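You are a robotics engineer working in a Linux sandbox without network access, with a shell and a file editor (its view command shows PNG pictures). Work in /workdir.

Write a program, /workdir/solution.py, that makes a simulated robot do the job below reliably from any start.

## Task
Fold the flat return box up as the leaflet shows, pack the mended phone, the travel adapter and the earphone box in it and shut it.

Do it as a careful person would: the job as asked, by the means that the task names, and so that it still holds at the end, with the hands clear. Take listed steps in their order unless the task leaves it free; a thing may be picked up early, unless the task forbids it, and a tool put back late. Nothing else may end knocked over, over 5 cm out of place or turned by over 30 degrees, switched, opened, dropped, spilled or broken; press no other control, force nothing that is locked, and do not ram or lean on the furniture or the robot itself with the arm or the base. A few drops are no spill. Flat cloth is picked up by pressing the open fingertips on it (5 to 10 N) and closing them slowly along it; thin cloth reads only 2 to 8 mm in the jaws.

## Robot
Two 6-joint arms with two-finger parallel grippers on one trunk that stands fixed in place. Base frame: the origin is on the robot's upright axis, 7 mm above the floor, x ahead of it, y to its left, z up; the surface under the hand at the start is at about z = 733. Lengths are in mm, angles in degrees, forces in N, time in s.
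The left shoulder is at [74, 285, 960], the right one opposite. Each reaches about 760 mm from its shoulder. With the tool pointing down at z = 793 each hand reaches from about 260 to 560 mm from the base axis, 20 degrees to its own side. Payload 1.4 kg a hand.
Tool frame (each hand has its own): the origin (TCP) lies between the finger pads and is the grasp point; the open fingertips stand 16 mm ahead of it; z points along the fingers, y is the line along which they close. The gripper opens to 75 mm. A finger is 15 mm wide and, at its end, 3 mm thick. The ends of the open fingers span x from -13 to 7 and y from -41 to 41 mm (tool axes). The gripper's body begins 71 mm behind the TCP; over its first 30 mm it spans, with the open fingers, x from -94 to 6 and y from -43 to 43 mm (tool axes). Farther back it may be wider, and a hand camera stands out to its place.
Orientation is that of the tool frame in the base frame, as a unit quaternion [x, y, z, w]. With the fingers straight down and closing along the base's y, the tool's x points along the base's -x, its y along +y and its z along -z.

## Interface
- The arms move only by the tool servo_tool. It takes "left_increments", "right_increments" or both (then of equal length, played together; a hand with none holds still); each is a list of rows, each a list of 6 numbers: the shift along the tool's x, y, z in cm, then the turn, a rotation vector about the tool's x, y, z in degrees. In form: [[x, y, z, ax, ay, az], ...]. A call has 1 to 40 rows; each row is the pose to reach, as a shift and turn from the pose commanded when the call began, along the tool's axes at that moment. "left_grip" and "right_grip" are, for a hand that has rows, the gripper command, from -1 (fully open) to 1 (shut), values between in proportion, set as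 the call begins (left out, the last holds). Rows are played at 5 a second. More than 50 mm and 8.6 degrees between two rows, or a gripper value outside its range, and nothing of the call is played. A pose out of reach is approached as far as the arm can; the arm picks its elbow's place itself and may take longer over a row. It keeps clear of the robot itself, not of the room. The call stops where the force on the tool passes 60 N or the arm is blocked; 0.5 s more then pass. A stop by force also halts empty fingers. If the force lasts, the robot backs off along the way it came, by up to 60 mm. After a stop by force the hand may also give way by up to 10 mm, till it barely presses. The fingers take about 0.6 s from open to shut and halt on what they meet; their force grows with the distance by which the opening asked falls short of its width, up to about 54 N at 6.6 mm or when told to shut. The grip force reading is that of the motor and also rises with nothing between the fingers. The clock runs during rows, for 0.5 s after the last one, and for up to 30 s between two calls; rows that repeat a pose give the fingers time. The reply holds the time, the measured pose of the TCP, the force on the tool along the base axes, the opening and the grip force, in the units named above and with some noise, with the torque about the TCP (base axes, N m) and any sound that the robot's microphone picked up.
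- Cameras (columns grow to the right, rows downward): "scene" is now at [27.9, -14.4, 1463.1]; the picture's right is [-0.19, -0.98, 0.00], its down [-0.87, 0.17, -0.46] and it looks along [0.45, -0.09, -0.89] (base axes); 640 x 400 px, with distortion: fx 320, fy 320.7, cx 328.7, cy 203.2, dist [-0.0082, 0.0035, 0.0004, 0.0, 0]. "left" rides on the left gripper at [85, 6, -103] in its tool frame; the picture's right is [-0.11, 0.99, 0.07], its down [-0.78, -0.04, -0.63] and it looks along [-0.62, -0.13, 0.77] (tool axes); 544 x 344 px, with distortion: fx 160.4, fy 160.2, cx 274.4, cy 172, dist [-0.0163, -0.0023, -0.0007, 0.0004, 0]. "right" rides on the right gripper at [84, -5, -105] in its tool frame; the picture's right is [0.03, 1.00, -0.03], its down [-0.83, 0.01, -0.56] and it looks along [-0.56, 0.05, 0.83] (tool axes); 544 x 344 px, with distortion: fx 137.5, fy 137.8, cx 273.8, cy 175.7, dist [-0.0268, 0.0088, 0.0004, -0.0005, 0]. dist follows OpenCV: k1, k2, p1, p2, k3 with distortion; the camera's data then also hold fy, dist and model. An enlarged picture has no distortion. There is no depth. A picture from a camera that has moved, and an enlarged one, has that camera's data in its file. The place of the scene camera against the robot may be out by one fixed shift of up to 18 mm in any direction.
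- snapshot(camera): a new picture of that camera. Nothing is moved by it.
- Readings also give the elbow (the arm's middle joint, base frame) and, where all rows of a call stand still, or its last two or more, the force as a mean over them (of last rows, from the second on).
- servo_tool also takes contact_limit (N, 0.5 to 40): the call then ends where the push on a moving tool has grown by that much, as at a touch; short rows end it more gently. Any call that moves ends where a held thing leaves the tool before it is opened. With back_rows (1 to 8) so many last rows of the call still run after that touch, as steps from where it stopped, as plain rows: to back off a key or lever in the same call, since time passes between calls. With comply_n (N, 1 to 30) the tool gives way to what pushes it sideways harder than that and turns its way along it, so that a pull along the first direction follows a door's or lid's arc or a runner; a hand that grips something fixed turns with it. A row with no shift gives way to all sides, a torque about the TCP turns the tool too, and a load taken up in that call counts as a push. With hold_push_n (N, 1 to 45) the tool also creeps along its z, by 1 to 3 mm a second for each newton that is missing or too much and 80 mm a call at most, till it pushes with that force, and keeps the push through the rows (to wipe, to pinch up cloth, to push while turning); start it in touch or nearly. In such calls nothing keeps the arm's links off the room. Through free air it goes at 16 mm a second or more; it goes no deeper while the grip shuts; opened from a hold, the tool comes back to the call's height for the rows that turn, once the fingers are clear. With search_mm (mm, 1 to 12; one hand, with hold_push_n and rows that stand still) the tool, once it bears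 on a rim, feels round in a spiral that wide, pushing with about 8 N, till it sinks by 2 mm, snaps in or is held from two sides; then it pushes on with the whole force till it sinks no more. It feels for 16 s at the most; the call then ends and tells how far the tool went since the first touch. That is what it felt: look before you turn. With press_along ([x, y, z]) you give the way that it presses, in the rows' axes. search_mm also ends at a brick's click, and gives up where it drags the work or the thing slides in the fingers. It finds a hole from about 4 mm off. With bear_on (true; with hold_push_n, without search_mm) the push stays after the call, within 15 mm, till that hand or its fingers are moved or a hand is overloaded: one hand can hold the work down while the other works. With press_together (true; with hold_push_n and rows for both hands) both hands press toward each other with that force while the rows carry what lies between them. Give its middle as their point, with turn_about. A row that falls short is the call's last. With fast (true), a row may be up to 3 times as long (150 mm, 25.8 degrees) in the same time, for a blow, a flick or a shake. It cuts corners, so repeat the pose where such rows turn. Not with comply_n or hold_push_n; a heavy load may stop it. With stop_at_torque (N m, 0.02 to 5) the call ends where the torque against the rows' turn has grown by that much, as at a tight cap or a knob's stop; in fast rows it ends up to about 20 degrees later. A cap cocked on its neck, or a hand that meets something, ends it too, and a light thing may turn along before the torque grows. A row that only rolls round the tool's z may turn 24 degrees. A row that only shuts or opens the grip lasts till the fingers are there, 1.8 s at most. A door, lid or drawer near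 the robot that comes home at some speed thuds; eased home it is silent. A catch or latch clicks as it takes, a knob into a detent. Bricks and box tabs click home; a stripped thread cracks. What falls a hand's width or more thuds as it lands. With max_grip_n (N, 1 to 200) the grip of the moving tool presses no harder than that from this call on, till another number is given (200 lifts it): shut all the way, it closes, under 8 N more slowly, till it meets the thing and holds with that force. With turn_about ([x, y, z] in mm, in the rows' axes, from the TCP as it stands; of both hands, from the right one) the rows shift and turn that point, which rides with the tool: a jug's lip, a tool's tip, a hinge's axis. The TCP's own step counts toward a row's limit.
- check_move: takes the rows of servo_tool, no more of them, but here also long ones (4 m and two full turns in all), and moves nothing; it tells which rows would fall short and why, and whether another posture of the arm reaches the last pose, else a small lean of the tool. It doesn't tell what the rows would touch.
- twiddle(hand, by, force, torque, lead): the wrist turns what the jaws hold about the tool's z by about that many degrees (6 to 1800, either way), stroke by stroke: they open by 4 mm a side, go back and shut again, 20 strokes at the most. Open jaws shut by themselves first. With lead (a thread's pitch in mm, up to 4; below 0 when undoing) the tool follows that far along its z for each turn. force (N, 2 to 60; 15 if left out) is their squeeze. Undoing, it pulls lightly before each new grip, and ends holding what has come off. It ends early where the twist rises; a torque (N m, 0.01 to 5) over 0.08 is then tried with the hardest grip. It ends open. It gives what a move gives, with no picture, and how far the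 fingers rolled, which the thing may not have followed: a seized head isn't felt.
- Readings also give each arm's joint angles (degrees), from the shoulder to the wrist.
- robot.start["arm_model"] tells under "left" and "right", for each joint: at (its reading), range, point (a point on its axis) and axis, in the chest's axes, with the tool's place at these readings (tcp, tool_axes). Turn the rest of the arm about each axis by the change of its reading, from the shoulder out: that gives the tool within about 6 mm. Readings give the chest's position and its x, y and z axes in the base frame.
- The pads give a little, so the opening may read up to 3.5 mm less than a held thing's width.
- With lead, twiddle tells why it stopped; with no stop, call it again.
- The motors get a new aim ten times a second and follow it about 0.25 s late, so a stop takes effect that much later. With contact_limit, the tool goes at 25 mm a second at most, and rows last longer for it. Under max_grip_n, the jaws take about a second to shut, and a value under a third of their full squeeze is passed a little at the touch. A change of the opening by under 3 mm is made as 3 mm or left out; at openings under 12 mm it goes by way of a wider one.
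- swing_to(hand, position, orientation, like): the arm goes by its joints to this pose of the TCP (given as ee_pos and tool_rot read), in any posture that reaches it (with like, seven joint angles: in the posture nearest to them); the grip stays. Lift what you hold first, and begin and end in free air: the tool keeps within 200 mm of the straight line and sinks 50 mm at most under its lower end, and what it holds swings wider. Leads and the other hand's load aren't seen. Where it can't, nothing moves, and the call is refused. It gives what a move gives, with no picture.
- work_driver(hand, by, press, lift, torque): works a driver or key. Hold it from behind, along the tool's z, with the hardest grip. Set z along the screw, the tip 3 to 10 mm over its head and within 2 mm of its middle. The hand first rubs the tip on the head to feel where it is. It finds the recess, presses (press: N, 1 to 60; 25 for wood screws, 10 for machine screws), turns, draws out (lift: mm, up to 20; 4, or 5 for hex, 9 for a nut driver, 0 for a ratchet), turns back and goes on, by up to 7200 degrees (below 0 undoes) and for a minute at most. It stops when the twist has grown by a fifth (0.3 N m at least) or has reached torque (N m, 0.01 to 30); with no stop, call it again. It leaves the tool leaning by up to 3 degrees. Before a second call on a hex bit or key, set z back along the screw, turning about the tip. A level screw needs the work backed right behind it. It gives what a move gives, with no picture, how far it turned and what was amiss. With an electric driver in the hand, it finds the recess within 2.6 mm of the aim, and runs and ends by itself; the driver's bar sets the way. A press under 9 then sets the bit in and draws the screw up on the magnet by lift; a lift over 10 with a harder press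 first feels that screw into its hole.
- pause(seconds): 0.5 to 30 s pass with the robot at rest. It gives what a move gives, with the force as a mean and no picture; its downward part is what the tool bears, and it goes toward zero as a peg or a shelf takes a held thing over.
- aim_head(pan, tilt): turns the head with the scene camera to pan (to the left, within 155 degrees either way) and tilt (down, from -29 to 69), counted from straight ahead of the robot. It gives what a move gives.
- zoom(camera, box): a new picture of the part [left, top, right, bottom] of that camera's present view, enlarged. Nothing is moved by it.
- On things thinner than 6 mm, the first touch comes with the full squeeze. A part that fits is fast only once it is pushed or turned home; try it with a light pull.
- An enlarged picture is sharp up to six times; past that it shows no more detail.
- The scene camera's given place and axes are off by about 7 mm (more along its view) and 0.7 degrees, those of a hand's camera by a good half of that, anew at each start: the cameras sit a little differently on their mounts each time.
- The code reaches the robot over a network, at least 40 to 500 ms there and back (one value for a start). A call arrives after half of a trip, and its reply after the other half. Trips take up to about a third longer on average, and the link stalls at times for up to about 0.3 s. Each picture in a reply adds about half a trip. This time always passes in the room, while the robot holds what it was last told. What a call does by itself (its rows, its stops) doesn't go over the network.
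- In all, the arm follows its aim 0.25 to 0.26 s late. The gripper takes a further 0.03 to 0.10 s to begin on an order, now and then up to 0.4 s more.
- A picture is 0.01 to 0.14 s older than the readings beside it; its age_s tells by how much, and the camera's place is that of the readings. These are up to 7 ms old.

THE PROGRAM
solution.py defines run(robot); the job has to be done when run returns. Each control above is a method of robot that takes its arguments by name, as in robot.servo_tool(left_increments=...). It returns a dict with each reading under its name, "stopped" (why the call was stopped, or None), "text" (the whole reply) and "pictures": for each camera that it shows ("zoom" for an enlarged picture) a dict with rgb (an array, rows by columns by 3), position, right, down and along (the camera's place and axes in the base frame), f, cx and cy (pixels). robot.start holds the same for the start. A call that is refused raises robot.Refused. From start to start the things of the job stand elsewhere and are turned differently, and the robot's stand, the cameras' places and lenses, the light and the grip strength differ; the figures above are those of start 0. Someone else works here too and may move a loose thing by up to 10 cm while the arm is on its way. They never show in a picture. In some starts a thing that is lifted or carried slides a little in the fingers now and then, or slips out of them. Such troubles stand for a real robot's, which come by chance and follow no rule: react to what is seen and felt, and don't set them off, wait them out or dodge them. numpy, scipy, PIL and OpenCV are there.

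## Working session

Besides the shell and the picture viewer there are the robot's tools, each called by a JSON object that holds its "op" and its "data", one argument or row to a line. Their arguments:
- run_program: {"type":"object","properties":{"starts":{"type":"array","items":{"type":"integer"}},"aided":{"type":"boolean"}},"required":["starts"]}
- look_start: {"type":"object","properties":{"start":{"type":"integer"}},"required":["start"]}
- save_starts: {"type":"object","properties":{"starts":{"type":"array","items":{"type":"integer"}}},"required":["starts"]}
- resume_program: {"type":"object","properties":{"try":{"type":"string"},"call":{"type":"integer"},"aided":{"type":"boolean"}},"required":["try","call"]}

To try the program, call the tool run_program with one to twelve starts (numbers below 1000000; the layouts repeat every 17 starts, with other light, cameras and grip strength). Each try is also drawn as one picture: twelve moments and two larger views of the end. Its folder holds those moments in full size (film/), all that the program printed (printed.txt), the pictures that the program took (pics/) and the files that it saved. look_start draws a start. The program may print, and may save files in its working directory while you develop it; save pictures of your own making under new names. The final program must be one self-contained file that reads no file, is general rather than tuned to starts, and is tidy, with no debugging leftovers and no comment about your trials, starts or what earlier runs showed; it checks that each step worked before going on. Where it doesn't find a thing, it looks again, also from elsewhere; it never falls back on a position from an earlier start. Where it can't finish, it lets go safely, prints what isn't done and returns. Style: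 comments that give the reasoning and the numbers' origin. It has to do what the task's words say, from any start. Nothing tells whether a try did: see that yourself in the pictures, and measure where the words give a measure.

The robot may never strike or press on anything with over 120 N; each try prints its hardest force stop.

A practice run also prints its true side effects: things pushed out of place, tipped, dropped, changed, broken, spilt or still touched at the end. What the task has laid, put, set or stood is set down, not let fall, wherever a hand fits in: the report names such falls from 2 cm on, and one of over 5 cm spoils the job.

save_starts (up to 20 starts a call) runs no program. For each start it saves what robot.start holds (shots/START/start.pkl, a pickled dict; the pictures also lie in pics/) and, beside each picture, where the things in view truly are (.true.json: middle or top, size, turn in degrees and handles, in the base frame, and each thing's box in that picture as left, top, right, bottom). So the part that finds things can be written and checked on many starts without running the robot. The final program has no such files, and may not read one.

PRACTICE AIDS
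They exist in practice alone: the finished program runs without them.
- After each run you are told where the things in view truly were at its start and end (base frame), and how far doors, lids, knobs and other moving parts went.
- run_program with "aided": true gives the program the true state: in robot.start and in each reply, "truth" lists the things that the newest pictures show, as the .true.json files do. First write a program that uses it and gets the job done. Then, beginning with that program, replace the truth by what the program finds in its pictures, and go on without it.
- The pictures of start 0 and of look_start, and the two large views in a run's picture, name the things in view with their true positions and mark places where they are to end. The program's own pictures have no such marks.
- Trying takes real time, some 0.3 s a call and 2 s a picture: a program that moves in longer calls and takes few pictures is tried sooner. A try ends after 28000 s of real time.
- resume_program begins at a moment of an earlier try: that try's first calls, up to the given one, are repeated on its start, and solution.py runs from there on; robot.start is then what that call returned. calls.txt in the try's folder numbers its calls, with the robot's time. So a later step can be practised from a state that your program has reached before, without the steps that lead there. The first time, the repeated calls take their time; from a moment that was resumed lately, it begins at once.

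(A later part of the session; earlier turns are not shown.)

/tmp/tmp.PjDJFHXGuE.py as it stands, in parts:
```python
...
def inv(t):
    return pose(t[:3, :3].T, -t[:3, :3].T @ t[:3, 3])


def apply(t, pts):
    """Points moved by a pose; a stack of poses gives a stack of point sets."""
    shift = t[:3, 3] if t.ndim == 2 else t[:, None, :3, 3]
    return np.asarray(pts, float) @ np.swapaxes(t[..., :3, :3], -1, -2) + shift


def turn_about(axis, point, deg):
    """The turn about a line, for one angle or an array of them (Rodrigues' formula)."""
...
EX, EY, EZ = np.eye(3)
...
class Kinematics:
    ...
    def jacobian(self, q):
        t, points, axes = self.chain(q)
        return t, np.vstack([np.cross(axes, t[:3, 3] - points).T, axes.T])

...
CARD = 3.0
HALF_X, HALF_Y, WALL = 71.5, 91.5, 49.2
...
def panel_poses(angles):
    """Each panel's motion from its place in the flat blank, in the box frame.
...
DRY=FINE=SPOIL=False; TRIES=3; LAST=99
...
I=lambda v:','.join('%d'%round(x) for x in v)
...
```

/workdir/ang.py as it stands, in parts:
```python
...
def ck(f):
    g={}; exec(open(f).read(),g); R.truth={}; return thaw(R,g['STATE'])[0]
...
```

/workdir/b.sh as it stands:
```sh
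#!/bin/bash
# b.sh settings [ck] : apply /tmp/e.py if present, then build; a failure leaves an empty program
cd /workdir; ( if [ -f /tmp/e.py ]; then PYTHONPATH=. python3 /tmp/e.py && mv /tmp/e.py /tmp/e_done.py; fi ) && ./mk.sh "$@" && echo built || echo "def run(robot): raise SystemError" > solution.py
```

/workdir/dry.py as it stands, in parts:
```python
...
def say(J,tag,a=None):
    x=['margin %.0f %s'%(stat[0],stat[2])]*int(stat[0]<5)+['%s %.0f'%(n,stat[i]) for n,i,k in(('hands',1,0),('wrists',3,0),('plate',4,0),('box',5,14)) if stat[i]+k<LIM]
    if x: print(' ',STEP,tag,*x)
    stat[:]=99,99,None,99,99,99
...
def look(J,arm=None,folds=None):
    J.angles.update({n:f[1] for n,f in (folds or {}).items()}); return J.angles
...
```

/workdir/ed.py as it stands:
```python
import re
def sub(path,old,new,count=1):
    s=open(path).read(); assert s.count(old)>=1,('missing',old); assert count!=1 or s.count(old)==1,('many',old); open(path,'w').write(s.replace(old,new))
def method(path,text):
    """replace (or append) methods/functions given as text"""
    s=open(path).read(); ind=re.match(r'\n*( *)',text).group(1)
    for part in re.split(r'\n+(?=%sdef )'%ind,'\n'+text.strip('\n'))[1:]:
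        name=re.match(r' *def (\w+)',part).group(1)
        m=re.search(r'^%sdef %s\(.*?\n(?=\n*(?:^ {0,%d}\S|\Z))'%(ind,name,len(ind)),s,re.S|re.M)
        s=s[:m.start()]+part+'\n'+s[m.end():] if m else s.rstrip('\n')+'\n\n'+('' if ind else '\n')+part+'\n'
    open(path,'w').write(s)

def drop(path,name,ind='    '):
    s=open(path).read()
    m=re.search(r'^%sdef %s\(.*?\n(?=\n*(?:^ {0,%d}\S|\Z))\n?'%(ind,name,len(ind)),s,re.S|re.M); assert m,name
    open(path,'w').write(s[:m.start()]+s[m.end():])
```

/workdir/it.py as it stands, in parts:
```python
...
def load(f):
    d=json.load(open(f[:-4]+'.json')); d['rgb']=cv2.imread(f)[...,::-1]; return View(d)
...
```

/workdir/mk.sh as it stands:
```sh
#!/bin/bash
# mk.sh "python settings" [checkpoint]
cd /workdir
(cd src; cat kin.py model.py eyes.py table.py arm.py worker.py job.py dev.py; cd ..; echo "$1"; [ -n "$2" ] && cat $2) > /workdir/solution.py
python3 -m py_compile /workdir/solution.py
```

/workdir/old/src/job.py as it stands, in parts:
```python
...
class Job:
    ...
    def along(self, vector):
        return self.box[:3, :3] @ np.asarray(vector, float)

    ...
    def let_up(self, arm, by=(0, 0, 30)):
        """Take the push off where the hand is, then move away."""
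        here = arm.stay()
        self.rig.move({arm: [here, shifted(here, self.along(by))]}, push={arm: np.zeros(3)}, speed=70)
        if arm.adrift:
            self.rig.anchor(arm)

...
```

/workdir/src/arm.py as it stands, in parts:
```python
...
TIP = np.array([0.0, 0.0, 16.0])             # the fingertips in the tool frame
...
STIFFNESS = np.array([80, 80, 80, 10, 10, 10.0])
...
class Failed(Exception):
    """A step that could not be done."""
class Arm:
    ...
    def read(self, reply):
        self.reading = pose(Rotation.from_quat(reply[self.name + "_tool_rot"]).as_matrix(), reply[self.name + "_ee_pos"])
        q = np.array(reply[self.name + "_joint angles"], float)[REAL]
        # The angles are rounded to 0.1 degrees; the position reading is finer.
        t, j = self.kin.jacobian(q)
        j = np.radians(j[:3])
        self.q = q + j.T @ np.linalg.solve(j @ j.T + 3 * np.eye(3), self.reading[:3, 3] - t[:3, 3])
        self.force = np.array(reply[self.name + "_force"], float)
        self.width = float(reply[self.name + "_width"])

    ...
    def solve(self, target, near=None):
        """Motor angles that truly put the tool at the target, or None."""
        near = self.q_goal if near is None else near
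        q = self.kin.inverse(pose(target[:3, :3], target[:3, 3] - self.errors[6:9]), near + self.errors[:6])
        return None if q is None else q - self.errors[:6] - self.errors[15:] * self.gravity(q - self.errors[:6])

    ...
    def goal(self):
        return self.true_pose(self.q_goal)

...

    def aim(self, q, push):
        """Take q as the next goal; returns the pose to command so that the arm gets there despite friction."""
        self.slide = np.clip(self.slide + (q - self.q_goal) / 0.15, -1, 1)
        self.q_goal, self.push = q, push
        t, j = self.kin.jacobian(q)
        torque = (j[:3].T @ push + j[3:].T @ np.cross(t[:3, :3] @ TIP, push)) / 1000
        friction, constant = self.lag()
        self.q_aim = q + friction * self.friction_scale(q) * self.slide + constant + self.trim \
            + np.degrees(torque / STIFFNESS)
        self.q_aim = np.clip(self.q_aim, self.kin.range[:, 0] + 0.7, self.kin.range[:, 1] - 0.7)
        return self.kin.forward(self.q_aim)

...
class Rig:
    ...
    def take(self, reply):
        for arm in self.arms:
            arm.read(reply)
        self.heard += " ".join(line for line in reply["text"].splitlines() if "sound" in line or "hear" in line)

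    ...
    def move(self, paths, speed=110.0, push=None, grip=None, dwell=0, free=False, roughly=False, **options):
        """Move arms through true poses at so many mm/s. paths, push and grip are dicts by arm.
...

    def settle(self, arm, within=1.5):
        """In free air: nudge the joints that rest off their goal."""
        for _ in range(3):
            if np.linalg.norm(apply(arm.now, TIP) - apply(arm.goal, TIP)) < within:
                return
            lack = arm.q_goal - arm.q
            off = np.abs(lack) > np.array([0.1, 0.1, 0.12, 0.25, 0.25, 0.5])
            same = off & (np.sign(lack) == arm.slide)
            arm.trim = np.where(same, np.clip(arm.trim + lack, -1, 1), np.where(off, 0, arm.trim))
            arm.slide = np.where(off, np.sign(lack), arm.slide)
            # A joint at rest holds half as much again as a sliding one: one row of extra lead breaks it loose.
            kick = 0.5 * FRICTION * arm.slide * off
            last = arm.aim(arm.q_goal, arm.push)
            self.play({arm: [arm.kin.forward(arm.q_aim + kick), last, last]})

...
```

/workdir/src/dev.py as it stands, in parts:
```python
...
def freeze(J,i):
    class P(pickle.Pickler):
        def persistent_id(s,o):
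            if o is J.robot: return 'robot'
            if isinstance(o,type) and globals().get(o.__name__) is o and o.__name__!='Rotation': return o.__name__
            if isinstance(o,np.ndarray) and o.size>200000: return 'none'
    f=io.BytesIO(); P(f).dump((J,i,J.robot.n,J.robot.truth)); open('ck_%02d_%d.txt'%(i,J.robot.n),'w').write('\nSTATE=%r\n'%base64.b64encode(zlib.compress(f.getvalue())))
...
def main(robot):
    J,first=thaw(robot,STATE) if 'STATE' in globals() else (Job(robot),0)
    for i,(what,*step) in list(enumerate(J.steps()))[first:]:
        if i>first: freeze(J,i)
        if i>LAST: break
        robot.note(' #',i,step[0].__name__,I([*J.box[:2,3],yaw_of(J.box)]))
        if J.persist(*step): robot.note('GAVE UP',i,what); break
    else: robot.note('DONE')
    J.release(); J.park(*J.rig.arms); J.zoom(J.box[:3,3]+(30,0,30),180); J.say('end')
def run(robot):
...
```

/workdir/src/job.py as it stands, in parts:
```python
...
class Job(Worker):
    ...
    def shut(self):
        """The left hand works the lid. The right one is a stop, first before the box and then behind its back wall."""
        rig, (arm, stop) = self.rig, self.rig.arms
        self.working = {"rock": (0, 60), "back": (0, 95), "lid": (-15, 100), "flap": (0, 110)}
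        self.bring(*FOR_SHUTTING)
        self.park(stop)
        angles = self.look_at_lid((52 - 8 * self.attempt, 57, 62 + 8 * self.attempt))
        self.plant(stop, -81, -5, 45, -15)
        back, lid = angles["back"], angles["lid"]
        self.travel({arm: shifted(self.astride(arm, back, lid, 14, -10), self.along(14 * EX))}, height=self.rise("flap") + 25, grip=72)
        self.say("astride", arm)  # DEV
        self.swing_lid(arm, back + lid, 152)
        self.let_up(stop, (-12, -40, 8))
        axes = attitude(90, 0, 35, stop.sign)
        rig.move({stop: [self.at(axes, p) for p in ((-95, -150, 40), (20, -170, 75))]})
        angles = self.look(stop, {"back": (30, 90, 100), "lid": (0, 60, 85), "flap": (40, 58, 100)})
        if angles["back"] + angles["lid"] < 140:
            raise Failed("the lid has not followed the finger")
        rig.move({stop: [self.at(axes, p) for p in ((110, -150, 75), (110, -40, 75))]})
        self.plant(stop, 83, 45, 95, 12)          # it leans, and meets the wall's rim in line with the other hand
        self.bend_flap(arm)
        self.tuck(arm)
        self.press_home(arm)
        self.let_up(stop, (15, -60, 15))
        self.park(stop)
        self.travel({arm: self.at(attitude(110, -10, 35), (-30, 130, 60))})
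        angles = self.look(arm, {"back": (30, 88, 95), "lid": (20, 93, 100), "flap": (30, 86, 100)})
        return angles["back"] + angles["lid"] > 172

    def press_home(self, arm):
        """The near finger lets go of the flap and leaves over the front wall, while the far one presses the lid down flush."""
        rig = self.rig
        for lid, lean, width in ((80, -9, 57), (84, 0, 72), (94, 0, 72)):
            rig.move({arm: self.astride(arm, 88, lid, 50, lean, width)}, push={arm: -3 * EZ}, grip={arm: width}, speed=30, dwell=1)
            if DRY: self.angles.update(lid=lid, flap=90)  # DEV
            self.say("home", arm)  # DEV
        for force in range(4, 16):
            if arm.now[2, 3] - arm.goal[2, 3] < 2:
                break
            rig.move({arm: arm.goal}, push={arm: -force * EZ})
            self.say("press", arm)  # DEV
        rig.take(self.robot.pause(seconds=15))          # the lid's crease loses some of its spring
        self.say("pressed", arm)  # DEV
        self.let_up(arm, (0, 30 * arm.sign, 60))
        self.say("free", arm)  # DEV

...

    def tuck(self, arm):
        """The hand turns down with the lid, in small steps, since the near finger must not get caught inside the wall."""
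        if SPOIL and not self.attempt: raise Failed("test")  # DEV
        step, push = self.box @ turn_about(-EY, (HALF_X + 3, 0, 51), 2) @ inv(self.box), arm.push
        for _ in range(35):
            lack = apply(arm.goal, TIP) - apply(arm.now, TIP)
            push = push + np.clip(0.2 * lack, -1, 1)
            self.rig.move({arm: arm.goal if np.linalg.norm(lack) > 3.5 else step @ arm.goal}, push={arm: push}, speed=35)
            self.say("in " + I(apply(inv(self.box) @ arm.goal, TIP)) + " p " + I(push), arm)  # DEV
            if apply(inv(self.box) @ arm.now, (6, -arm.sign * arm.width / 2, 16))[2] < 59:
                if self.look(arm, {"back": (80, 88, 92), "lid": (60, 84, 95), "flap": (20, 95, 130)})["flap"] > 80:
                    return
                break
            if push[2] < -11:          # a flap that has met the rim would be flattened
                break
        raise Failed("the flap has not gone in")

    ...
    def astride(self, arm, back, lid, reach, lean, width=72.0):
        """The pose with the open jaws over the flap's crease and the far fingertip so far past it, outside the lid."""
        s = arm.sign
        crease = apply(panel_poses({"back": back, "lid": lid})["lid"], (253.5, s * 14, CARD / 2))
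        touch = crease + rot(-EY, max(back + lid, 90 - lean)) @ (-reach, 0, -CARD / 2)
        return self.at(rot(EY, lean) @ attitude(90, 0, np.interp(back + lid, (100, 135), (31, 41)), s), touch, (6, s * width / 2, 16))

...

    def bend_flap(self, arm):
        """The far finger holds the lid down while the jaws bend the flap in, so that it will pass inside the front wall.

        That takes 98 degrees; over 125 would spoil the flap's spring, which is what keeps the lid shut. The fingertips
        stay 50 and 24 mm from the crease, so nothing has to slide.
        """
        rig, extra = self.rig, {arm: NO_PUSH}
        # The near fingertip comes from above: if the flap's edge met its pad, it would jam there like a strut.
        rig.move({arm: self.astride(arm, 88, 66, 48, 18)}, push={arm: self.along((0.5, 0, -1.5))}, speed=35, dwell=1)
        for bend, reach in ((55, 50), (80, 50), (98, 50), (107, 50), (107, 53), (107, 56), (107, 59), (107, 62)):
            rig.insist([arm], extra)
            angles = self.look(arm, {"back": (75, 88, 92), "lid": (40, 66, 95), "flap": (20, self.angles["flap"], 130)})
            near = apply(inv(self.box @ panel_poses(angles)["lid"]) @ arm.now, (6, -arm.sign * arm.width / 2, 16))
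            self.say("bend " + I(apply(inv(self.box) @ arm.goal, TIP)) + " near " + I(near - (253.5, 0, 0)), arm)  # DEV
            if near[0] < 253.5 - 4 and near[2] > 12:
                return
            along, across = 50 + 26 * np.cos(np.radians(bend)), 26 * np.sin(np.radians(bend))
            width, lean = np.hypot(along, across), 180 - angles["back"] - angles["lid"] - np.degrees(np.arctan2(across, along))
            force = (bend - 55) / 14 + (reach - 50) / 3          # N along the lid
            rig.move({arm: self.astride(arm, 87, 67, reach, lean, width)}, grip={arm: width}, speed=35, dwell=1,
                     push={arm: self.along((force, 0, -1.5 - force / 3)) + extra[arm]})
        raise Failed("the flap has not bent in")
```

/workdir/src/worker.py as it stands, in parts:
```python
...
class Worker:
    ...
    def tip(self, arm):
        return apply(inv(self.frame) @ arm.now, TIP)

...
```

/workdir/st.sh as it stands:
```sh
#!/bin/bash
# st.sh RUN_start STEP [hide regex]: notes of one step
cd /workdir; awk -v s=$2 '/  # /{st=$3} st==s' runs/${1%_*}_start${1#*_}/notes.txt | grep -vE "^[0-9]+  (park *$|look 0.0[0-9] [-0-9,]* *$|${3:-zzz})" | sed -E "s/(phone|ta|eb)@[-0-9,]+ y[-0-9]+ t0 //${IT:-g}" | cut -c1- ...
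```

{"op": "resume_program", "data": {
  "try": "runs/103_start57",
  "call": 424,
  "aided": true
}}

```text
start 57: the program ran to its end; ended at 1135 s after 36 calls; force stops 0; side effects: pb box hangs over the edge; picture: runs/105_start57/film.png
truly, at the start (base frame, mm): flat return box middle [432.0, -137.0, 743.0], turned -69.0 degrees; mended phone middle [506.0, 188.0, 749.0], turned -26.0 degrees; flat return box inside top [433.0, -136.0, 744.0], turned -69.0 degrees; travel adapter middle [682.0, -329.0, 753.0], turned 2.0 degrees; earphone box middle [479.0, -406.0, 752.0], turned 35.0 degrees; flat return box right front ear middle [383.0, -280.0, 743.0], turned to -0.0 degrees (shut 90.0, open 0.0); flat return box left front ear middle [299.0, -64.0, 743.0], turned to -0.0 degrees (shut 90.0, open 0.0); flat return box wall top middle [316.0, -182.0, 743.0], turned to -0.0 degrees (shut 90.0, open 0.0); flat return box front wall middle [342.0, -172.0, 743.0], turned to -0.0 degrees (shut 90.0, open 0.0); flat return box inner wall middle [290.0, -192.0, 743.0], turned to -0.0 degrees (shut 90.0, open 0.0); flat return box left side middle [390.0, -29.0, 743.0], turned to 0.0 degrees (shut 90.0, open 0.0); flat return box right side middle [474.0, -245.0, 743.0], turned to 0.0 degrees (shut 90.0, open 0.0); flat return box left back ear middle [479.0, 6.0, 743.0], turned to 0.0 degrees (shut 90.0, open 0.0); flat return box right back ear middle [563.0, -211.0, 743.0], turned to 0.0 degrees (shut 90.0, open 0.0); flat return box back wall middle [522.0, -102.0, 743.0], turned to -0.0 degrees (shut 90.0, open 0.0); flat return box left lid wing middle [571.0, 30.0, 743.0], turned to 0.0 degrees (shut 90.0, open 0.0)
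truly, at the end (base frame, mm): flat return box middle [326.0, -29.0, 743.0], turned -111.0 degrees; mended phone middle [365.0, -37.0, 752.0], turned -110.0 degrees; flat return box inside top [328.0, -29.0, 744.0], turned -111.0 degrees; travel adapter middle [330.0, 26.0, 756.0], turned 71.0 degrees; earphone box middle [294.0, -65.0, 755.0], turned 69.0 degrees; blue charging lead middle [388.0, 312.0, 745.0]; green charging lead middle [441.0, 387.0, 743.0]; wide blue plug middle [485.0, 333.0, 746.0], turned -92.0 degrees; flat return box right lid wing middle [385.0, -142.0, 851.0], turned to 95.3 degrees (shut 90.0, open 0.0); narrow blue plug middle [498.0, 301.0, 745.0], turned -78.0 degrees; flat return box right side middle [294.0, -114.0, 767.0], turned to 89.9 degrees (shut 90.0, open 0.0); wide green plug middle [495.0, 477.0, 746.0], turned -58.0 degrees; flat return box right back ear middle [368.0, -113.0, 767.0], turned to 87.6 degrees (shut 90.0, open 0.0); flat return box right front ear middle [240.0, -62.0, 767.0], turned to 89.6 degrees (shut 90.0, open 0.0); flat return box left side middle [359.0, 56.0, 767.0], turned to 91.4 degrees (shut 90.0, open 0.0); narrow green plug middle [563.0, 410.0, 745.0], turned -55.0 degrees
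truly, parts that move: flat return box right front ear turns from 90 (shut) to 0 (open) degrees: -0 at the start, -0 to 89.6 on the way, 89.6 at the end; flat return box left front ear turns from 90 (shut) to 0 (open) degrees: -0 at the start, -0 to -0 on the way, -0 at the end; flat return box wall top turns from 90 (shut) to 0 (open) degrees: -0 at the start, -0 to 92.4 on the way, 92.4 at the end; flat return box front wall turns from 90 (shut) to 0 (open) degrees: -0 at the start, -0 to 89.4 on the way, 89.4 at the end; flat return box inner wall turns from 90 (shut) to 0 (open) degrees: -0 at the start, -0 to 86.8 on the way, 86.8 at the end; flat return box left side turns from 90 (shut) to 0 (open) degrees: 0 at the start, 0 to 91.4 on the way, 91.4 at the end; flat return box right side turns from 90 (shut) to 0 (open) degrees: 0 at the start, 0 to 90 on the way, 89.9 at the end; flat return box left back ear turns from 90 (shut) to 0 (open) degrees: 0 at the start, 0 to 90 on the way, 89.6 at the end
```

```bash
cd /workdir && ./st.sh 105_57 16 | tail -n +7; ./b.sh "TRIES=1" runs/103_start59/ck_16_398.txt
```

```text
443  stop r 80,44,3 F 1,1,12 rbe=90 
444 STOP None ['row 3 (row 3: the arm would meet the other arm; short by 10.0 mm and 3.0 degrees)']
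444 AT shut:1431 bend_flap:1809 move:786 play:754
445 STOP None ['row 1 (row 1: the arm would meet the other arm; short by 16.0 mm and 2.0 degrees)']
448 STOP None ['row 7 (row 7: the arm would meet the other arm; short by 7.0 mm and 1.0 degrees)']
449 STOP None ['row 1 (row 1: the arm would meet the other arm; short by 7.0 mm and 2.0 degrees)']
450 STOP None ['row 2 (row 2: the arm would meet the other arm; short by 20.0 mm and 1.0 degrees)']
456  park back=56 lid=34 rbe=88 BOX -87,-12,-21 
457 LOOK! 0.59 65,16,13 rock 0/0 back 5/56 lid 90/34 flap 93/56
458 LOOK! 0.01 -1,-1,1 rock 1/0 back 70/56 lid 6/34 flap 62/56
459 AGAIN shut a move was cut short: out of reach
459 GAVE UP 16 shutting the lid
460  end 
built
```

{"op": "resume_program", "data": {
  "try": "runs/103_start59",
  "call": 398,
  "aided": true
}}

```text
start 59: the program ran to its end; ended at 1059 s after 63 calls; force stops 0; side effects: none; picture: runs/106_start59/film.png
truly, at the start (base frame, mm): flat return box middle [481.0, -49.0, 745.0], turned -111.0 degrees; mended phone middle [455.0, 188.0, 753.0], turned -151.0 degrees; flat return box inside top [482.0, -50.0, 747.0], turned -111.0 degrees; travel adapter middle [500.0, -334.0, 755.0], turned 76.0 degrees; earphone box middle [405.0, -290.0, 754.0], turned 10.0 degrees; flat return box inner wall middle [340.0, 6.0, 745.0], turned to -0.0 degrees (shut 90.0, open 0.0); flat return box wall top middle [365.0, -4.0, 745.0], turned to -0.0 degrees (shut 90.0, open 0.0); flat return box front wall middle [391.0, -14.0, 745.0], turned to -0.0 degrees (shut 90.0, open 0.0); flat return box right front ear middle [348.0, -122.0, 745.0], turned to -0.0 degrees (shut 90.0, open 0.0); flat return box left front ear middle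 [432.0, 94.0, 745.0], turned to -0.0 degrees (shut 90.0, open 0.0); flat return box right side middle [439.0, -157.0, 745.0], turned to 0.0 degrees (shut 90.0, open 0.0); flat return box right back ear middle [528.0, -192.0, 745.0], turned to 0.0 degrees (shut 90.0, open 0.0); flat return box left side middle [523.0, 59.0, 745.0], turned to 0.0 degrees (shut 90.0, open 0.0); blue charging lead middle [381.0, 326.0, 746.0]; narrow blue plug middle [455.0, 303.0, 748.0], turned -72.0 degrees; flat return box back wall middle [571.0, -84.0, 745.0], turned to -0.0 degrees (shut 90.0, open 0.0)
truly, at the end (base frame, mm): flat return box middle [370.0, -22.0, 745.0], turned -89.0 degrees; mended phone middle [410.0, -11.0, 756.0], turned 91.0 degrees; flat return box inside top [372.0, -22.0, 747.0], turned -89.0 degrees; travel adapter middle [350.0, 10.0, 758.0], turned -90.0 degrees; earphone box middle [344.0, -62.0, 757.0], turned 87.0 degrees; green charging lead middle [346.0, 399.0, 746.0]; blue charging lead middle [381.0, 326.0, 746.0]; wide green plug middle [436.0, 457.0, 748.0], turned -67.0 degrees; narrow green plug middle [450.0, 420.0, 748.0], turned -64.0 degrees; narrow blue plug middle [455.0, 303.0, 748.0], turned -72.0 degrees; wide blue plug middle [507.0, 340.0, 748.0], turned -93.0 degrees; flat return box right side middle [371.0, -113.0, 770.0], turned to 90.5 degrees (shut 90.0, open 0.0); flat return box right lid wing middle [453.0, -107.0, 852.0], turned to 95.4 degrees (shut 90.0, open 0.0); flat return box right back ear middle [440.0, -85.0, 770.0], turned to 87.5 degrees (shut 90.0, open 0.0); flat return box wall top middle [302.0, -23.0, 794.0], turned to 91.1 degrees (shut 90.0, open 0.0); flat return box left side middle [369.0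, 69.0, 770.0], turned to 89.9 degrees (shut 90.0, open 0.0)
truly, parts that move: flat return box inner wall turns from 90 (shut) to 0 (open) degrees: -0 at the start, -0 to 106.2 on the way, 88.1 at the end; flat return box wall top turns from 90 (shut) to 0 (open) degrees: -0 at the start, -0 to 98.3 on the way, 91.1 at the end; flat return box front wall turns from 90 (shut) to 0 (open) degrees: -0 at the start, -0 to 90.6 on the way, 89.4 at the end; flat return box right front ear turns from 90 (shut) to 0 (open) degrees: -0 at the start, -76 to 151.1 on the way, 89.6 at the end; flat return box left front ear turns from 90 (shut) to 0 (open) degrees: -0 at the start, -76.3 to 147.9 on the way, 89.6 at the end; flat return box right side turns from 90 (shut) to 0 (open) degrees: 0 at the start, 0 to 160.2 on the way, 90.5 at the end; flat return box right back ear turns from 90 (shut) to 0 (open) degrees: 0 at the start, -76 to 148.6 on the way, 87.5 at the end; flat return box left side turns from 90 (shut) to 0 (open) degrees: 0 at the start, 0 to 160.3 on the way, 89.9 at the end
```

```bash
cd /workdir && ./st.sh 106_59 16
```

```text
398  # 16 shut 418,-42,0
401  look 0.01 0,0,0 rock 1/0 back 37/41 lid 7/0 flap 54/58
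407  stop r -86,-8,-1 F 2,2,11 
408  astride l 187,9,107 F 1,0,0 w72 
409  swing l -48,9,119 F 0,1,2 w72 lid=58 
413 LOOK! 0.01 -1,0,0 back 91/41 lid 60/60 flap 61/56
418  stop r 83,44,3 F -1,-1,9 back=90 lid=60 lbe=90 rbe=90 
423  look 0.01 -1,-1,0 back 91/90 lid 62/62 flap 55/56
423  bend -34,9,104 near 17,14,12 l -32,10,103 F 2,-2,0 w72 lid=62 
428  look 0.01 -1,0,0 back 89/89 lid 65/65 flap 65/63
428  bend -30,11,98 near 10,17,18 l -28,11,98 F -1,0,0 w68 lid=65 flap=63 
432  look 0.01 -1,0,-1 back 88/89 lid 68/68 flap 83/82
432  bend -31,9,93 near 4,16,19 l -29,11,93 F -1,1,2 w60 lid=68 flap=82 
436 LOOK! 0.01 -1,-1,-1 back 87/89 lid 72/71 flap 109/95
436  bend -26,10,90 near -2,17,17 l -28,12,88 F -3,0,2 w54 lid=71 flap=95 
440  look 0.01 0,-1,0 back 87/89 lid 73/72 flap 112/110
440  bend -25,10,88 near -6,16,19 l -27,11,87 F -5,2,1 w49 flap=110 
441  in -26,10,84 p 7,-2,-1 l 13,-3,112 F 0,-1,1 w49 back=70 lid=47 flap=83 BOX -17,-3,2 
442  in -26,10,84 p 6,-1,-2 l 14,-2,113 F 1,-1,0 w49 BOX -17,-3,2 
443  in -26,10,84 p 5,0,-3 l 12,0,109 F 0,-1,1 w49 lid=50 BOX -18,-2,1 
444  in -26,10,84 p 4,1,-4 l 11,3,107 F 3,-2,3 w49 back=65 lid=54 flap=80 BOX -19,-1,2 
445  in -26,10,84 p 3,1,-5 l 10,5,105 F 1,-2,3 w50 back=63 lid=57 lbe=88 BOX -20,1,2 
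446  in -26,10,84 p 2,2,-6 l 8,8,101 F 2,-1,6 w50 back=58 lid=63 rbe=88 BOX -24,4,2 
447  in -26,10,84 p 1,2,-7 l 7,8,100 F 3,-2,6 w50 BOX -24,4,2 
448  in -26,10,84 p 0,1,-8 l 6,8,100 F 3,-2,6 w50 BOX -24,4,2 
449  in -26,10,84 p -1,1,-9 l 4,9,99 F 4,-1,8 w50 BOX -25,4,2 
450  in -26,10,84 p -2,1,-10 l 3,10,99 F 4,-2,9 w50 BOX -26,5,2 
451  in -26,10,84 p -3,0,-11 l 2,10,99 F 5,-2,9 w50 BOX -26,5,2 
451 AT shut:1432 tuck:1503
457  park back=51 lid=41 flap=68 BOX -41,11,-4 
458 LOOK! 0.30 22,0,0 rock 0/0 back 88/51 lid -0/41 flap 86/68
459  look 0.01 -1,0,-1 rock 1/0 back 49/51 lid 43/41 flap 68/68
460 AGAIN shut the flap has not gone in
460 GAVE UP 16 shutting the lid
461  end 
```

```bash
cd /workdir && cat ang.py; cat > tips.py <<'EOF'
"""tips.py RUN CKFILE a b: both tips (box frame of the checkpoint) per call"""
import sys,pickle
from ang import *
r=sys.argv[1].split('_'); J=ck(sys.argv[2]); J=J[0] if isinstance(J,tuple) else J
for n,k,rep,i in pickle.load(open(f'runs/{r[0]}_start{r[1]}/log.pkl','rb')):
    if int(sys.argv[3])<=i<=int(sys.argv[4]) and 'left_ee_pos' in rep and n=='servo_tool':
        for a in J.rig.arms: a.read(rep)
        print(i,*[f'{a.name[0]} {I(J.tip(a))} F {I(a.force)} q {I(a.q)} |' for a in J.rig.arms])
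EOF
python3 tips.py 106_59 runs/103_start59/ck_16_398.txt 418 442
```

```text
"""true angles at a checkpoint: ang.py STEP runs.."""
exec(''.join(open('src/'+n+'.py').read() for n in 'kin model eyes table arm worker job dev'.split()))
import glob
class R: truth={}; n=0; note=print
def ck(f):
    g={}; exec(open(f).read(),g); R.truth={}; return thaw(R,g['STATE'])[0]
if __name__=='__main__':
  for f in sum([sorted(glob.glob('runs/%s_*/ck_%02d*'%(a,int(sys.argv[1])))) for a in sys.argv[2:]],[]):
    J=ck(f); A=trueA(J); print(f[5:].split('/')[0],*['%s %.1f(%.0f)'%(ab(n),A[n],J.angles[n]) for n in('left side','right side','left wing','right wing','back','flap')])
418 l -54,10,117 F 0,0,1 q 31,41,80,54,44,-46 | r 75,47,3 F -1,-1,9 q 27,72,44,55,52,-57 |
419 l -39,11,102 F 2,-1,1 q 31,40,84,45,47,-44 | r 75,47,3 F -2,0,9 q 27,72,44,55,52,-58 |
420 l -39,10,102 F 2,-1,1 q 31,40,84,45,46,-44 | r 75,47,3 F 0,0,9 q 27,72,44,55,52,-58 |
421 l -40,11,103 F 2,-2,0 q 31,39,85,45,46,-44 | r 75,47,3 F -2,1,10 q 27,72,44,55,52,-58 |
424 l -55,12,98 F 1,0,1 q 33,33,96,34,50,-43 | r 75,47,3 F -2,0,8 q 27,72,44,55,52,-58 |
425 l -46,11,98 F -1,0,1 q 33,33,96,33,51,-43 | r 75,47,3 F -1,1,8 q 27,72,44,55,52,-58 |
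426 l -39,10,98 F -1,0,0 q 33,33,96,31,52,-43 | r 75,47,3 F 0,-1,9 q 27,72,44,55,52,-58 |
429 l -37,11,95 F -2,0,2 q 35,28,105,19,59,-40 | r 75,47,3 F 0,0,8 q 27,72,44,55,52,-58 |
430 l -39,11,93 F -1,1,2 q 35,28,106,18,59,-39 | r 75,47,3 F 1,0,9 q 27,72,44,55,52,-58 |
433 l -39,11,88 F 0,0,1 q 37,26,111,12,62,-41 | r 75,47,3 F 0,0,8 q 27,72,44,55,52,-58 |
434 l -38,11,88 F -3,0,2 q 37,26,111,12,62,-41 | r 75,47,3 F -1,0,8 q 27,72,44,55,52,-58 |
437 l -38,11,87 F -4,1,2 q 38,24,115,6,65,-41 | r 75,47,3 F 0,-1,7 q 27,72,44,55,52,-58 |
438 l -37,10,87 F -5,1,1 q 38,24,115,6,65,-42 | r 75,47,3 F 0,0,7 q 27,72,44,55,52,-58 |
441 l 5,-1,112 F 0,-1,1 q 38,24,115,-4,71,-43 | r 75,47,3 F 0,0,8 q 27,72,44,55,52,-58 |
442 l 5,0,113 F 1,-1,0 q 38,24,116,-5,71,-43 | r 75,47,3 F 0,0,8 q 27,72,44,55,52,-58 |
```

```bash
cd /workdir && cat > /tmp/e.py <<'EOF'
from ed import *
sub('src/arm.py','''    def settle(self''','''    def follow(self, arm, goal, more=0):
        """Work against springs in a short step: add to the push what it takes to bring the fingertips to the goal."""
        for _ in range(3):
            self.move({arm: goal}, push={arm: arm.push + more}, speed=35)
            lack = apply(arm.goal, TIP) - apply(arm.now, TIP)
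            if np.linalg.norm(lack) < 2.5:
                return
            levers = arm.levers(arm.q)
            more = np.clip(np.linalg.solve(levers / STIFFNESS @ levers.T, 0.8 * lack / 1000), -1.5, 1.5)

    def settle(self''')
sub('src/arm.py','''        t, j = self.kin.jacobian(q)
        torque = (j[:3].T @ push + j[3:].T @ np.cross(t[:3, :3] @ TIP, push)) / 1000
''','')
sub('src/arm.py','np.degrees(torque / STIFFNESS)','np.degrees(push @ self.levers(q) / STIFFNESS)')
sub('src/arm.py','''    def aim(self''','''    def levers(self, q):
        """Metres that the fingertips move for a radian of each joint."""
        t, j = self.kin.jacobian(q)
        return (j[:3] + np.cross(j[3:].T, t[:3, :3] @ TIP).T) / 1000

    def aim(self''')
method('src/job.py','''    def bend_flap(self, arm):
        """The far finger slides along the lid toward its hinge, so that the near one bends the flap in.

        It takes 98 degrees to pass inside the front wall; over 125 would spoil the flap's spring, which keeps the lid shut.
        The near fingertip stays 26 mm under the lid: any deeper, the flap's edge would jam on its pad like a strut.
        """
        rig, lean, reach = self.rig, 0, 28
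        rig.move({arm: self.astride(arm, 88, 65, reach, lean, 56)}, push={arm: -1.5 * EZ}, grip={arm: 56}, speed=35, dwell=1)
        for turn in range(12):
            angles = self.look(arm, {"back": (75, 88, 92), "lid": (40, 66, 95), "flap": (20, self.angles["flap"], 130)})
            lid = self.box @ panel_poses(angles)["lid"]
            beyond, _, depth = apply(inv(lid) @ arm.now, (6, -arm.sign * arm.width / 2, 16)) - (253.5, 0, 0)
            self.say("bend " + I(apply(inv(self.box) @ arm.goal, TIP)) + " near " + I((beyond, depth)) + " p " + I(arm.push), arm)  # DEV
            if beyond < -4.5:
                return
            if beyond > 12:          # not yet on the flap; a degree of lean is a millimetre of depth
                lean += np.clip(depth - 26, -4, 4)
            step = np.clip((beyond + 7) / 2.5, 3.5, 10)
            reach += step
            rig.follow(arm, self.astride(arm, 88, 65, reach, lean, 56), self.along((0.1, 0, -0.06)) * step * (beyond < 15))
        raise Failed("the flap has not bent in")
''')
method('src/job.py','''    def tuck(self, arm):
        """The hand turns down with the lid, in small steps, since the near finger must not get caught inside the wall."""
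        if SPOIL and not self.attempt: raise Failed("test")  # DEV
        step = self.box @ turn_about(-EY, (HALF_X + 3, 0, 51), 2) @ inv(self.box)
        while apply(inv(self.box) @ arm.now, (6, -arm.sign * arm.width / 2, 16))[2] > 58:
            if arm.push[2] < -11:          # any more would flatten it
                raise Failed("the flap has met the front wall")
            self.rig.follow(arm, step @ arm.goal)
            self.say("in " + I(apply(inv(self.box) @ arm.goal, TIP)) + " p " + I(arm.push), arm)  # DEV
        if self.look(arm, {"back": (80, 88, 92), "lid": (60, 84, 95), "flap": (20, 95, 130)})["flap"] < 80:
            raise Failed("the flap has not gone in")
''')
sub('src/dev.py',"J.say('end')","J.say('end'); freeze(J,i)")
EOF
./b.sh "TRIES=1" runs/103_start59/ck_16_398.txt; sed -n 50,200p dry.py; cat var.sh
```

```text
built
        J=JOB[0]; key=(J.box.tobytes(),str(J.angles))
        if key not in CL: CL[key]=cKDTree(boxcloud(J.box,J.angles))
        for a in G.arms:
            P=np.vstack(cloud(a,a.q)); P=P[np.linalg.norm(P-apply(a.now,TIP),axis=1)>65]; stat[5]=min(stat[5],CL[key].query(P,distance_upper_bound=60)[0].min())
        for true in MODES:
            A,B=[cloud(a,a.q if true else a.q_aim,true) for a in G.arms]
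            stat[1]=min(stat[1],cKDTree(A[0]).query(B[0],distance_upper_bound=60)[0].min())
            stat[3]=min(stat[3],cKDTree(np.vstack(A)).query(B[1],distance_upper_bound=60)[0].min(),cKDTree(B[0]).query(A[1],distance_upper_bound=60)[0].min())
            P=np.vstack(A+B); stat[4]=min(stat[4],np.hypot(np.maximum(P[:,0]-145,0),np.maximum(abs(P[:,2]-885)-15,0)).min())
    return True
Arm.aim=aim; Rig.play=play; Arm.learn_friction=lambda *a:0; Rig.settle=lambda *a,**k:0; Rig.take=lambda *a:0
LIM=float(os.environ.get('LIM',16)); OFF=np.array(eval(os.environ.get('OFF','0,0')))
def say(J,tag,a=None):
    x=['margin %.0f %s'%(stat[0],stat[2])]*int(stat[0]<5)+['%s %.0f'%(n,stat[i]) for n,i,k in(('hands',1,0),('wrists',3,0),('plate',4,0),('box',5,14)) if stat[i]+k<LIM]
    if x: print(' ',STEP,tag,*x)
    stat[:]=99,99,None,99,99,99
Worker.say=say
class S:
    def __init__(s,J): s.J=J
    def find_item(s,it,z,w):
        global ITEM; ITEM=it; t=s.J.robot.T[TN.get(it.name,it.name)]; return 2,flat_pose(*t['centre'][:2],z,t['yaw'])
def look(J,arm=None,folds=None):
    J.angles.update({n:f[1] for n,f in (folds or {}).items()}); return J.angles
def find_blank(J):
    J.park(*J.rig.arms)
    if J.table: return
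    b=J.robot.T['flat return box']; J.box=flat_pose(*b['centre'],b['yaw']+90); J.table=T=Table.__new__(Table); T.top=T.taken=PLAN[...,0]*0
    T.station=lambda x,b,yaw=0:flat_pose(*(np.array([max(x,float(os.environ.get('EDGE',0))-b),-10.])+OFF),J.box[2,3],yaw); T.room=lambda p:40; T.between_ends=lambda p:True
def calibrate(J,poses):
    for arm in J.rig.arms:
        k=0
        for point,*turn in poses:
            target=tip_at(attitude(*turn, arm.sign), J.box[:3, 3] + np.multiply(point, (1, arm.sign, 1)))
            if J.can_reach(arm,target): J.rig.move({arm:target},speed=160); k+=1; J.say('cal%d'%k)
        if k<len(poses): print('  poses',k,len(poses))
        J.park(arm)
Worker.survey=lambda J:(J.release(),J.park(*J.rig.arms)); Worker.look=look; Worker.find_blank=find_blank; Worker.calibrate=calibrate; Worker.zoom=Worker.hand_sight=lambda J,*a:S(J); Job.packed=lambda *a:(True,None)
_s=Arm.solve
def solve(a,t,near=None):
    global LASTP; q=_s(a,t,near); LASTP=(a.name,np.round(t[:3,3]),q if q is None else np.round(q)); return q
Arm.solve=solve
if __name__=='__main__':
    which=eval(sys.argv[1])
    for n in sys.argv[2:]:
        print('layout',n); JOB.clear(); J=Job(Fake(n))
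        try:
            for STEP,(what,f,*a) in enumerate(J.steps()):
                J.attempt=int(os.environ.get('ATT',0))
                if STEP in which: f(*a)
                elif STEP==0: J.find_blank(); J.box=J.table.station(420,-100); stat[:]=99,99,None,99,99,99
                elif STEP in(1,2): J.angles[a[0].name+' side']=90
                elif STEP in(3,4,5,6): J.angles[f'{a[0].name} {a[1]} ear']=85
                elif STEP==7: J.angles.update(front=90,top=81,inner=98)
                elif STEP==12: J.angles.update(dict.fromkeys(FOLDS,88),back=42,lid=0,flap=53,rock=0)
        except Failed as e: print(STEP,e,[f.name+':%d'%f.lineno for f in traceback.extract_tb(sys.exc_info()[2])][1:-1],LASTP)
#!/bin/bash
# var.sh "[steps]" 'old=>new' ... : dry run of a variant of solution.py
cd /workdir; st=$1; shift; f=$(mktemp -p /tmp --suffix=.py); python3 - "$f" "$@" <<'P'
import sys
s=open('solution.py').read()
for a in sys.argv[2:]:
    o,n=a.split('=>'); assert o in s,o; s=s.replace(o,n)
open(sys.argv[1],'w').write(s)
P
echo "$* :: $(SOL=$f python3 dry.py "$st" ${LAY:-0} | tail -n +2 | sed -E 's/ box [0-9]+//' | grep -E "margin|hands|wrists|plate|cannot" | tr -s ' \n' ' ')" | sed -E 's/[^:]*=>//' | cut -c1-${W:-330}
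```

```bash
cd /workdir && for v in "83, 45, 95, 12" "83, 35, 95, 12" "80, 35, 95, 17" "80, 35, 105, 15" "80, 35, 85, 15"; do LIM=45 W=600 ./var.sh "[16]" "83, 45, 95, 12=>$v" | sed -E 's/ (near|p) [-0-9,]+//g; s/(bend|in) [-0-9,]+/\1/g'; done
```

```text
83, 45, 95, 12 ::  16 stop plate 17 16 astride plate 18 16 swing hands 36 plate 18 16 stop hands 12 wrists 2 plate 13 16 bend wrists 5 16 bend wrists 12 16 bend hands 42 wrists 5 16 bend hands 38 wrists 3 16 bend hands 34 wrists 7 16 bend hands 30 wrists 4 16 in hands 34 wrists 4 16 in hands 36 wrists 7 16 in hands 36 wrists 9 16 in hands 36 
83, 35, 95, 12 ::  16 stop plate 17 16 astride plate 18 16 swing hands 36 plate 18 16 stop hands 12 wrists 9 plate 13 16 bend wrists 14 16 bend wrists 26 16 bend hands 41 wrists 16 16 bend hands 36 wrists 15 16 bend hands 31 wrists 14 16 bend hands 26 wrists 13 16 in hands 30 wrists 15 16 in hands 31 wrists 20 16 in hands 33 wrists 23 16 in h
80, 35, 95, 17 ::  16 stop plate 17 16 astride plate 18 16 swing hands 36 plate 18 16 stop hands 12 wrists 8 plate 13 16 bend wrists 18 16 bend wrists 22 16 bend hands 40 wrists 14 16 bend hands 36 wrists 14 16 bend hands 32 wrists 13 16 bend hands 27 wrists 10 16 in hands 31 wrists 15 16 in hands 33 wrists 17 16 in hands 34 wrists 20 16 in h
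80, 35, 105, 15 ::  16 stop plate 17 16 astride plate 18 16 swing hands 36 plate 18 16 stop hands 12 wrists 6 plate 13 16 bend wrists 18 16 bend wrists 24 16 bend wrists 16 16 bend wrists 14 16 bend hands 44 wrists 13 16 bend hands 39 wrists 12 16 in hands 45 wrists 15 16 in wrists 19 16 in wrists 21 16 in wrists 24 16 in w
80, 35, 85, 15 ::  16 stop plate 17 16 astride plate 18 16 swing hands 36 plate 18 16 stop hands 3 wrists 4 plate 13 16 bend hands 39 wrists 12 16 bend hands 36 wrists 18 16 bend hands 29 wrists 9 16 bend hands 24 wrists 8 16 bend hands 21 wrists 9 16 bend hands 17 wrists 5 16 in hands 20 wrists 10 16 in hands 22 wrists 13 16 in hands 24 wrists 16 16 in
```

{"op": "resume_program", "data": {
  "try": "runs/103_start59",
  "call": 398,
  "aided": true
}}

```text
start 59: the program ran to its end; ended at 1083 s after 72 calls; force stops 0; side effects: none; picture: runs/107_start59/film.png
truly, at the start (base frame, mm): flat return box middle [481.0, -49.0, 745.0], turned -111.0 degrees; mended phone middle [455.0, 188.0, 753.0], turned -151.0 degrees; flat return box inside top [482.0, -50.0, 747.0], turned -111.0 degrees; travel adapter middle [500.0, -334.0, 755.0], turned 76.0 degrees; earphone box middle [405.0, -290.0, 754.0], turned 10.0 degrees; flat return box inner wall middle [340.0, 6.0, 745.0], turned to -0.0 degrees (shut 90.0, open 0.0); flat return box wall top middle [365.0, -4.0, 745.0], turned to -0.0 degrees (shut 90.0, open 0.0); flat return box front wall middle [391.0, -14.0, 745.0], turned to -0.0 degrees (shut 90.0, open 0.0); flat return box right front ear middle [348.0, -122.0, 745.0], turned to -0.0 degrees (shut 90.0, open 0.0); flat return box left front ear middle [432.0, 94.0, 745.0], turned to -0.0 degrees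 (shut 90.0, open 0.0); flat return box right side middle [439.0, -157.0, 745.0], turned to 0.0 degrees (shut 90.0, open 0.0); flat return box right back ear middle [528.0, -192.0, 745.0], turned to 0.0 degrees (shut 90.0, open 0.0); flat return box left side middle [523.0, 59.0, 745.0], turned to 0.0 degrees (shut 90.0, open 0.0); blue charging lead middle [381.0, 326.0, 746.0]; narrow blue plug middle [455.0, 303.0, 748.0], turned -72.0 degrees; flat return box back wall middle [571.0, -84.0, 745.0], turned to -0.0 degrees (shut 90.0, open 0.0)
truly, at the end (base frame, mm): green charging lead middle [346.0, 399.0, 746.0]; blue charging lead middle [381.0, 326.0, 746.0]; wide green plug middle [436.0, 457.0, 748.0], turned -67.0 degrees; narrow green plug middle [450.0, 420.0, 748.0], turned -64.0 degrees; narrow blue plug middle [455.0, 303.0, 748.0], turned -72.0 degrees; wide blue plug middle [507.0, 340.0, 748.0], turned -93.0 degrees; flat return box right side middle [414.0, -122.0, 770.0], turned to 90.5 degrees (shut 90.0, open 0.0); flat return box right lid wing middle [419.0, -116.0, 773.0], turned to 95.2 degrees (shut 90.0, open 0.0); flat return box wall top middle [342.0, -33.0, 794.0], turned to 91.1 degrees (shut 90.0, open 0.0); flat return box front wall middle [339.0, -33.0, 770.0], turned to 89.4 degrees (shut 90.0, open 0.0); flat return box inner wall middle [346.0, -33.0, 770.0], turned to 88.1 degrees (shut 90.0, open 0.0); flat return box lid flap middle [351.0, -33.0, 768.0], turned to 84.4 degrees (shut 90.0, open 0.0); flat return box left side middle [408.0, 61.0, 770.0], turned to 89.9 degrees (shut 90.0, open 0.0); charger switch middle [601.0, 522.0, 807.0], slid to 0.0 (shut 0.0, open 14.0); flat return box lid middle [418.0, -30.0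, 791.0], turned to 95.2 degrees (shut 90.0, open 0.0); flat return box left lid wing middle [413.0, 55.0, 773.0], turned to 95.0 degrees (shut 90.0, open 0.0)
truly, parts that move: flat return box inner wall turns from 90 (shut) to 0 (open) degrees: -0 at the start, -0 to 88.1 on the way, 88.1 at the end; flat return box wall top turns from 90 (shut) to 0 (open) degrees: -0 at the start, -0 to 91.1 on the way, 91.1 at the end; flat return box front wall turns from 90 (shut) to 0 (open) degrees: -0 at the start, -0 to 89.4 on the way, 89.4 at the end; flat return box right front ear turns from 90 (shut) to 0 (open) degrees: -0 at the start, -0 to -0 on the way, -0 at the end; flat return box left front ear turns from 90 (shut) to 0 (open) degrees: -0 at the start, -0 to 89.6 on the way, 89.6 at the end; flat return box right side turns from 90 (shut) to 0 (open) degrees: 0 at the start, 0 to 90.6 on the way, 90.5 at the end; flat return box right back ear turns from 90 (shut) to 0 (open) degrees: 0 at the start, 0 to 90 on the way, 89.5 at the end; flat return box left side turns from 90 (shut) to 0 (open) degrees: 0 at the start, 0 to 89.9 on the way, 89.9 at the end
```

```bash
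cd /workdir && ./st.sh 107_59 16 | tail -n +7
```

```text
421  stop r 83,43,3 F 2,0,11 flap=56 rbe=90 
424  look 0.01 -1,0,0 back 91/90 lid 63/63 flap 61/64
424  bend -32,6,104 near 13,23 p 0,0,-2 l -41,12,99 F 0,-1,0 w56 lid=63 flap=64 
429  look 0.01 0,0,0 back 90/89 lid 65/65 flap 65/67
429  bend -41,10,99 near 13,25 p 1,-1,-2 l -43,12,96 F 1,0,1 w56 flap=67 
434  look 0.01 0,0,0 back 89/87 lid 66/67 flap 69/69
434  bend -45,14,95 near 10,26 p 0,0,0 l -40,11,96 F 0,0,0 w56 back=87 lid=67 
439  look 0.01 0,0,0 back 88/87 lid 68/68 flap 92/87
439  bend -27,10,91 near 1,26 p 2,0,-1 l -30,11,90 F -3,0,2 w56 flap=87 
444 LOOK! 0.01 0,0,-1 back 87/87 lid 68/68 flap 112/99
444  bend -24,9,90 near -4,26 p 2,-1,-2 l -25,11,88 F -3,2,2 w56 flap=99 
449 LOOK! 0.01 0,0,0 back 87/87 lid 68/68 flap 114/104
449  bend -21,10,88 near -6,25 p 3,-1,-2 l -23,11,87 F -6,2,2 w56 flap=104 
450  in -22,10,85 p 3,-1,-2 l -23,11,83 F -1,0,1 w56 lid=70 flap=107 
451  in -23,10,82 p 3,-1,-2 l -24,11,80 F -1,0,2 w56 
452  in -24,10,78 p 3,-1,-2 l -26,11,77 F -2,0,0 w56 lid=74 
453  in -25,10,75 p 3,-1,-2 l -26,11,73 F -1,0,1 w56 
454  in -26,10,71 p 3,-1,-2 l -27,11,70 F 0,-1,0 w56 lid=78 
455  in -27,10,68 p 3,-1,-2 l -28,11,66 F -2,0,0 w56 flap=105 
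457  look 0.01 0,0,0 back 88/87 lid 79/80 flap 114/105
458  home l -34,11,67 F -1,0,2 w56 lid=80 flap=93 
459  home l -37,11,66 F 0,0,2 w72 lid=84 
460  home l -45,14,50 F -1,2,5 w72 lid=95 flap=84 
461  pressed l -45,14,50 F 0,2,4 w72 
462  free l -45,44,110 F 0,0,-2 w72 
467 LOOK! 0.01 -1,0,0 back 88/88 lid 88/95 flap 70/84
467 DONE
470  end 
```

```bash
cd /workdir && cat > /tmp/e.py <<'EOF'
from ed import *
sub('src/job.py',"83, 45, 95, 12)          # it leans, and meets the wall's rim in line with the other hand","80, 25, 100, 16)          # in line with the other hand, or the box would turn")
sub('src/job.py',"(253.5, s * 14, CARD / 2)","(253.5, s * 22, CARD / 2)")
sub('src/job.py',"self.rig, 0, 28","self.rig, -1, 28")
sub('src/job.py',"if beyond > 12:","if beyond > 8:")
method('src/job.py','''    def press_home(self, arm):
        """The near finger lets go of the flap and leaves over the front wall, while the far one presses the lid down flush."""
        for lid, lean, width in ((80, -9, 56), (84, 0, 72)):
            self.rig.move({arm: self.astride(arm, 88, lid, 50, lean, width)}, push={arm: -2.5 * EZ}, grip={arm: width}, speed=30, dwell=1)
            if DRY: self.angles.update(lid=lid, flap=90)  # DEV
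            self.say("home", arm)  # DEV
        for lid in (88, 92, 92):
            self.rig.follow(arm, self.astride(arm, 88, lid, 50, 0))
            self.say("home p " + I(arm.push), arm)  # DEV
        self.rig.take(self.robot.pause(seconds=15))          # the lid's crease loses some of its spring
        self.say("pressed", arm)  # DEV
        self.let_up(arm, (0, 30 * arm.sign, 60))
        self.say("free", arm)  # DEV
''')
EOF
./b.sh "TRIES=1" runs/103_start57/ck_16_424.txt; for o in 0,30 20,0 20,30 0,-40; do OFF=$o LIM=28 W=500 ./var.sh "[16]" "80, 25=>80, 25" | sed -E 's/ (near|p) [-0-9,]+//g; s/(bend|in) [-0-9,]+/\1/g; s/ 16 / /g'; done
```

```text
built
80, 25 ::  stop plate 19 astride plate 25 swing plate 25 stop hands 13 wrists 19 plate 18 
80, 25 ::  stop hands 5 wrists 6 bend hands 25 wrists 28 
80, 25 ::  stop hands 5 wrists 19 bend hands 26 bend hands 21 in hands 26 in hands 27 in hands 27 
80, 25 ::  stop plate 9 astride plate 9 swing plate 9 stop hands 15 wrists 5 plate 6 
```

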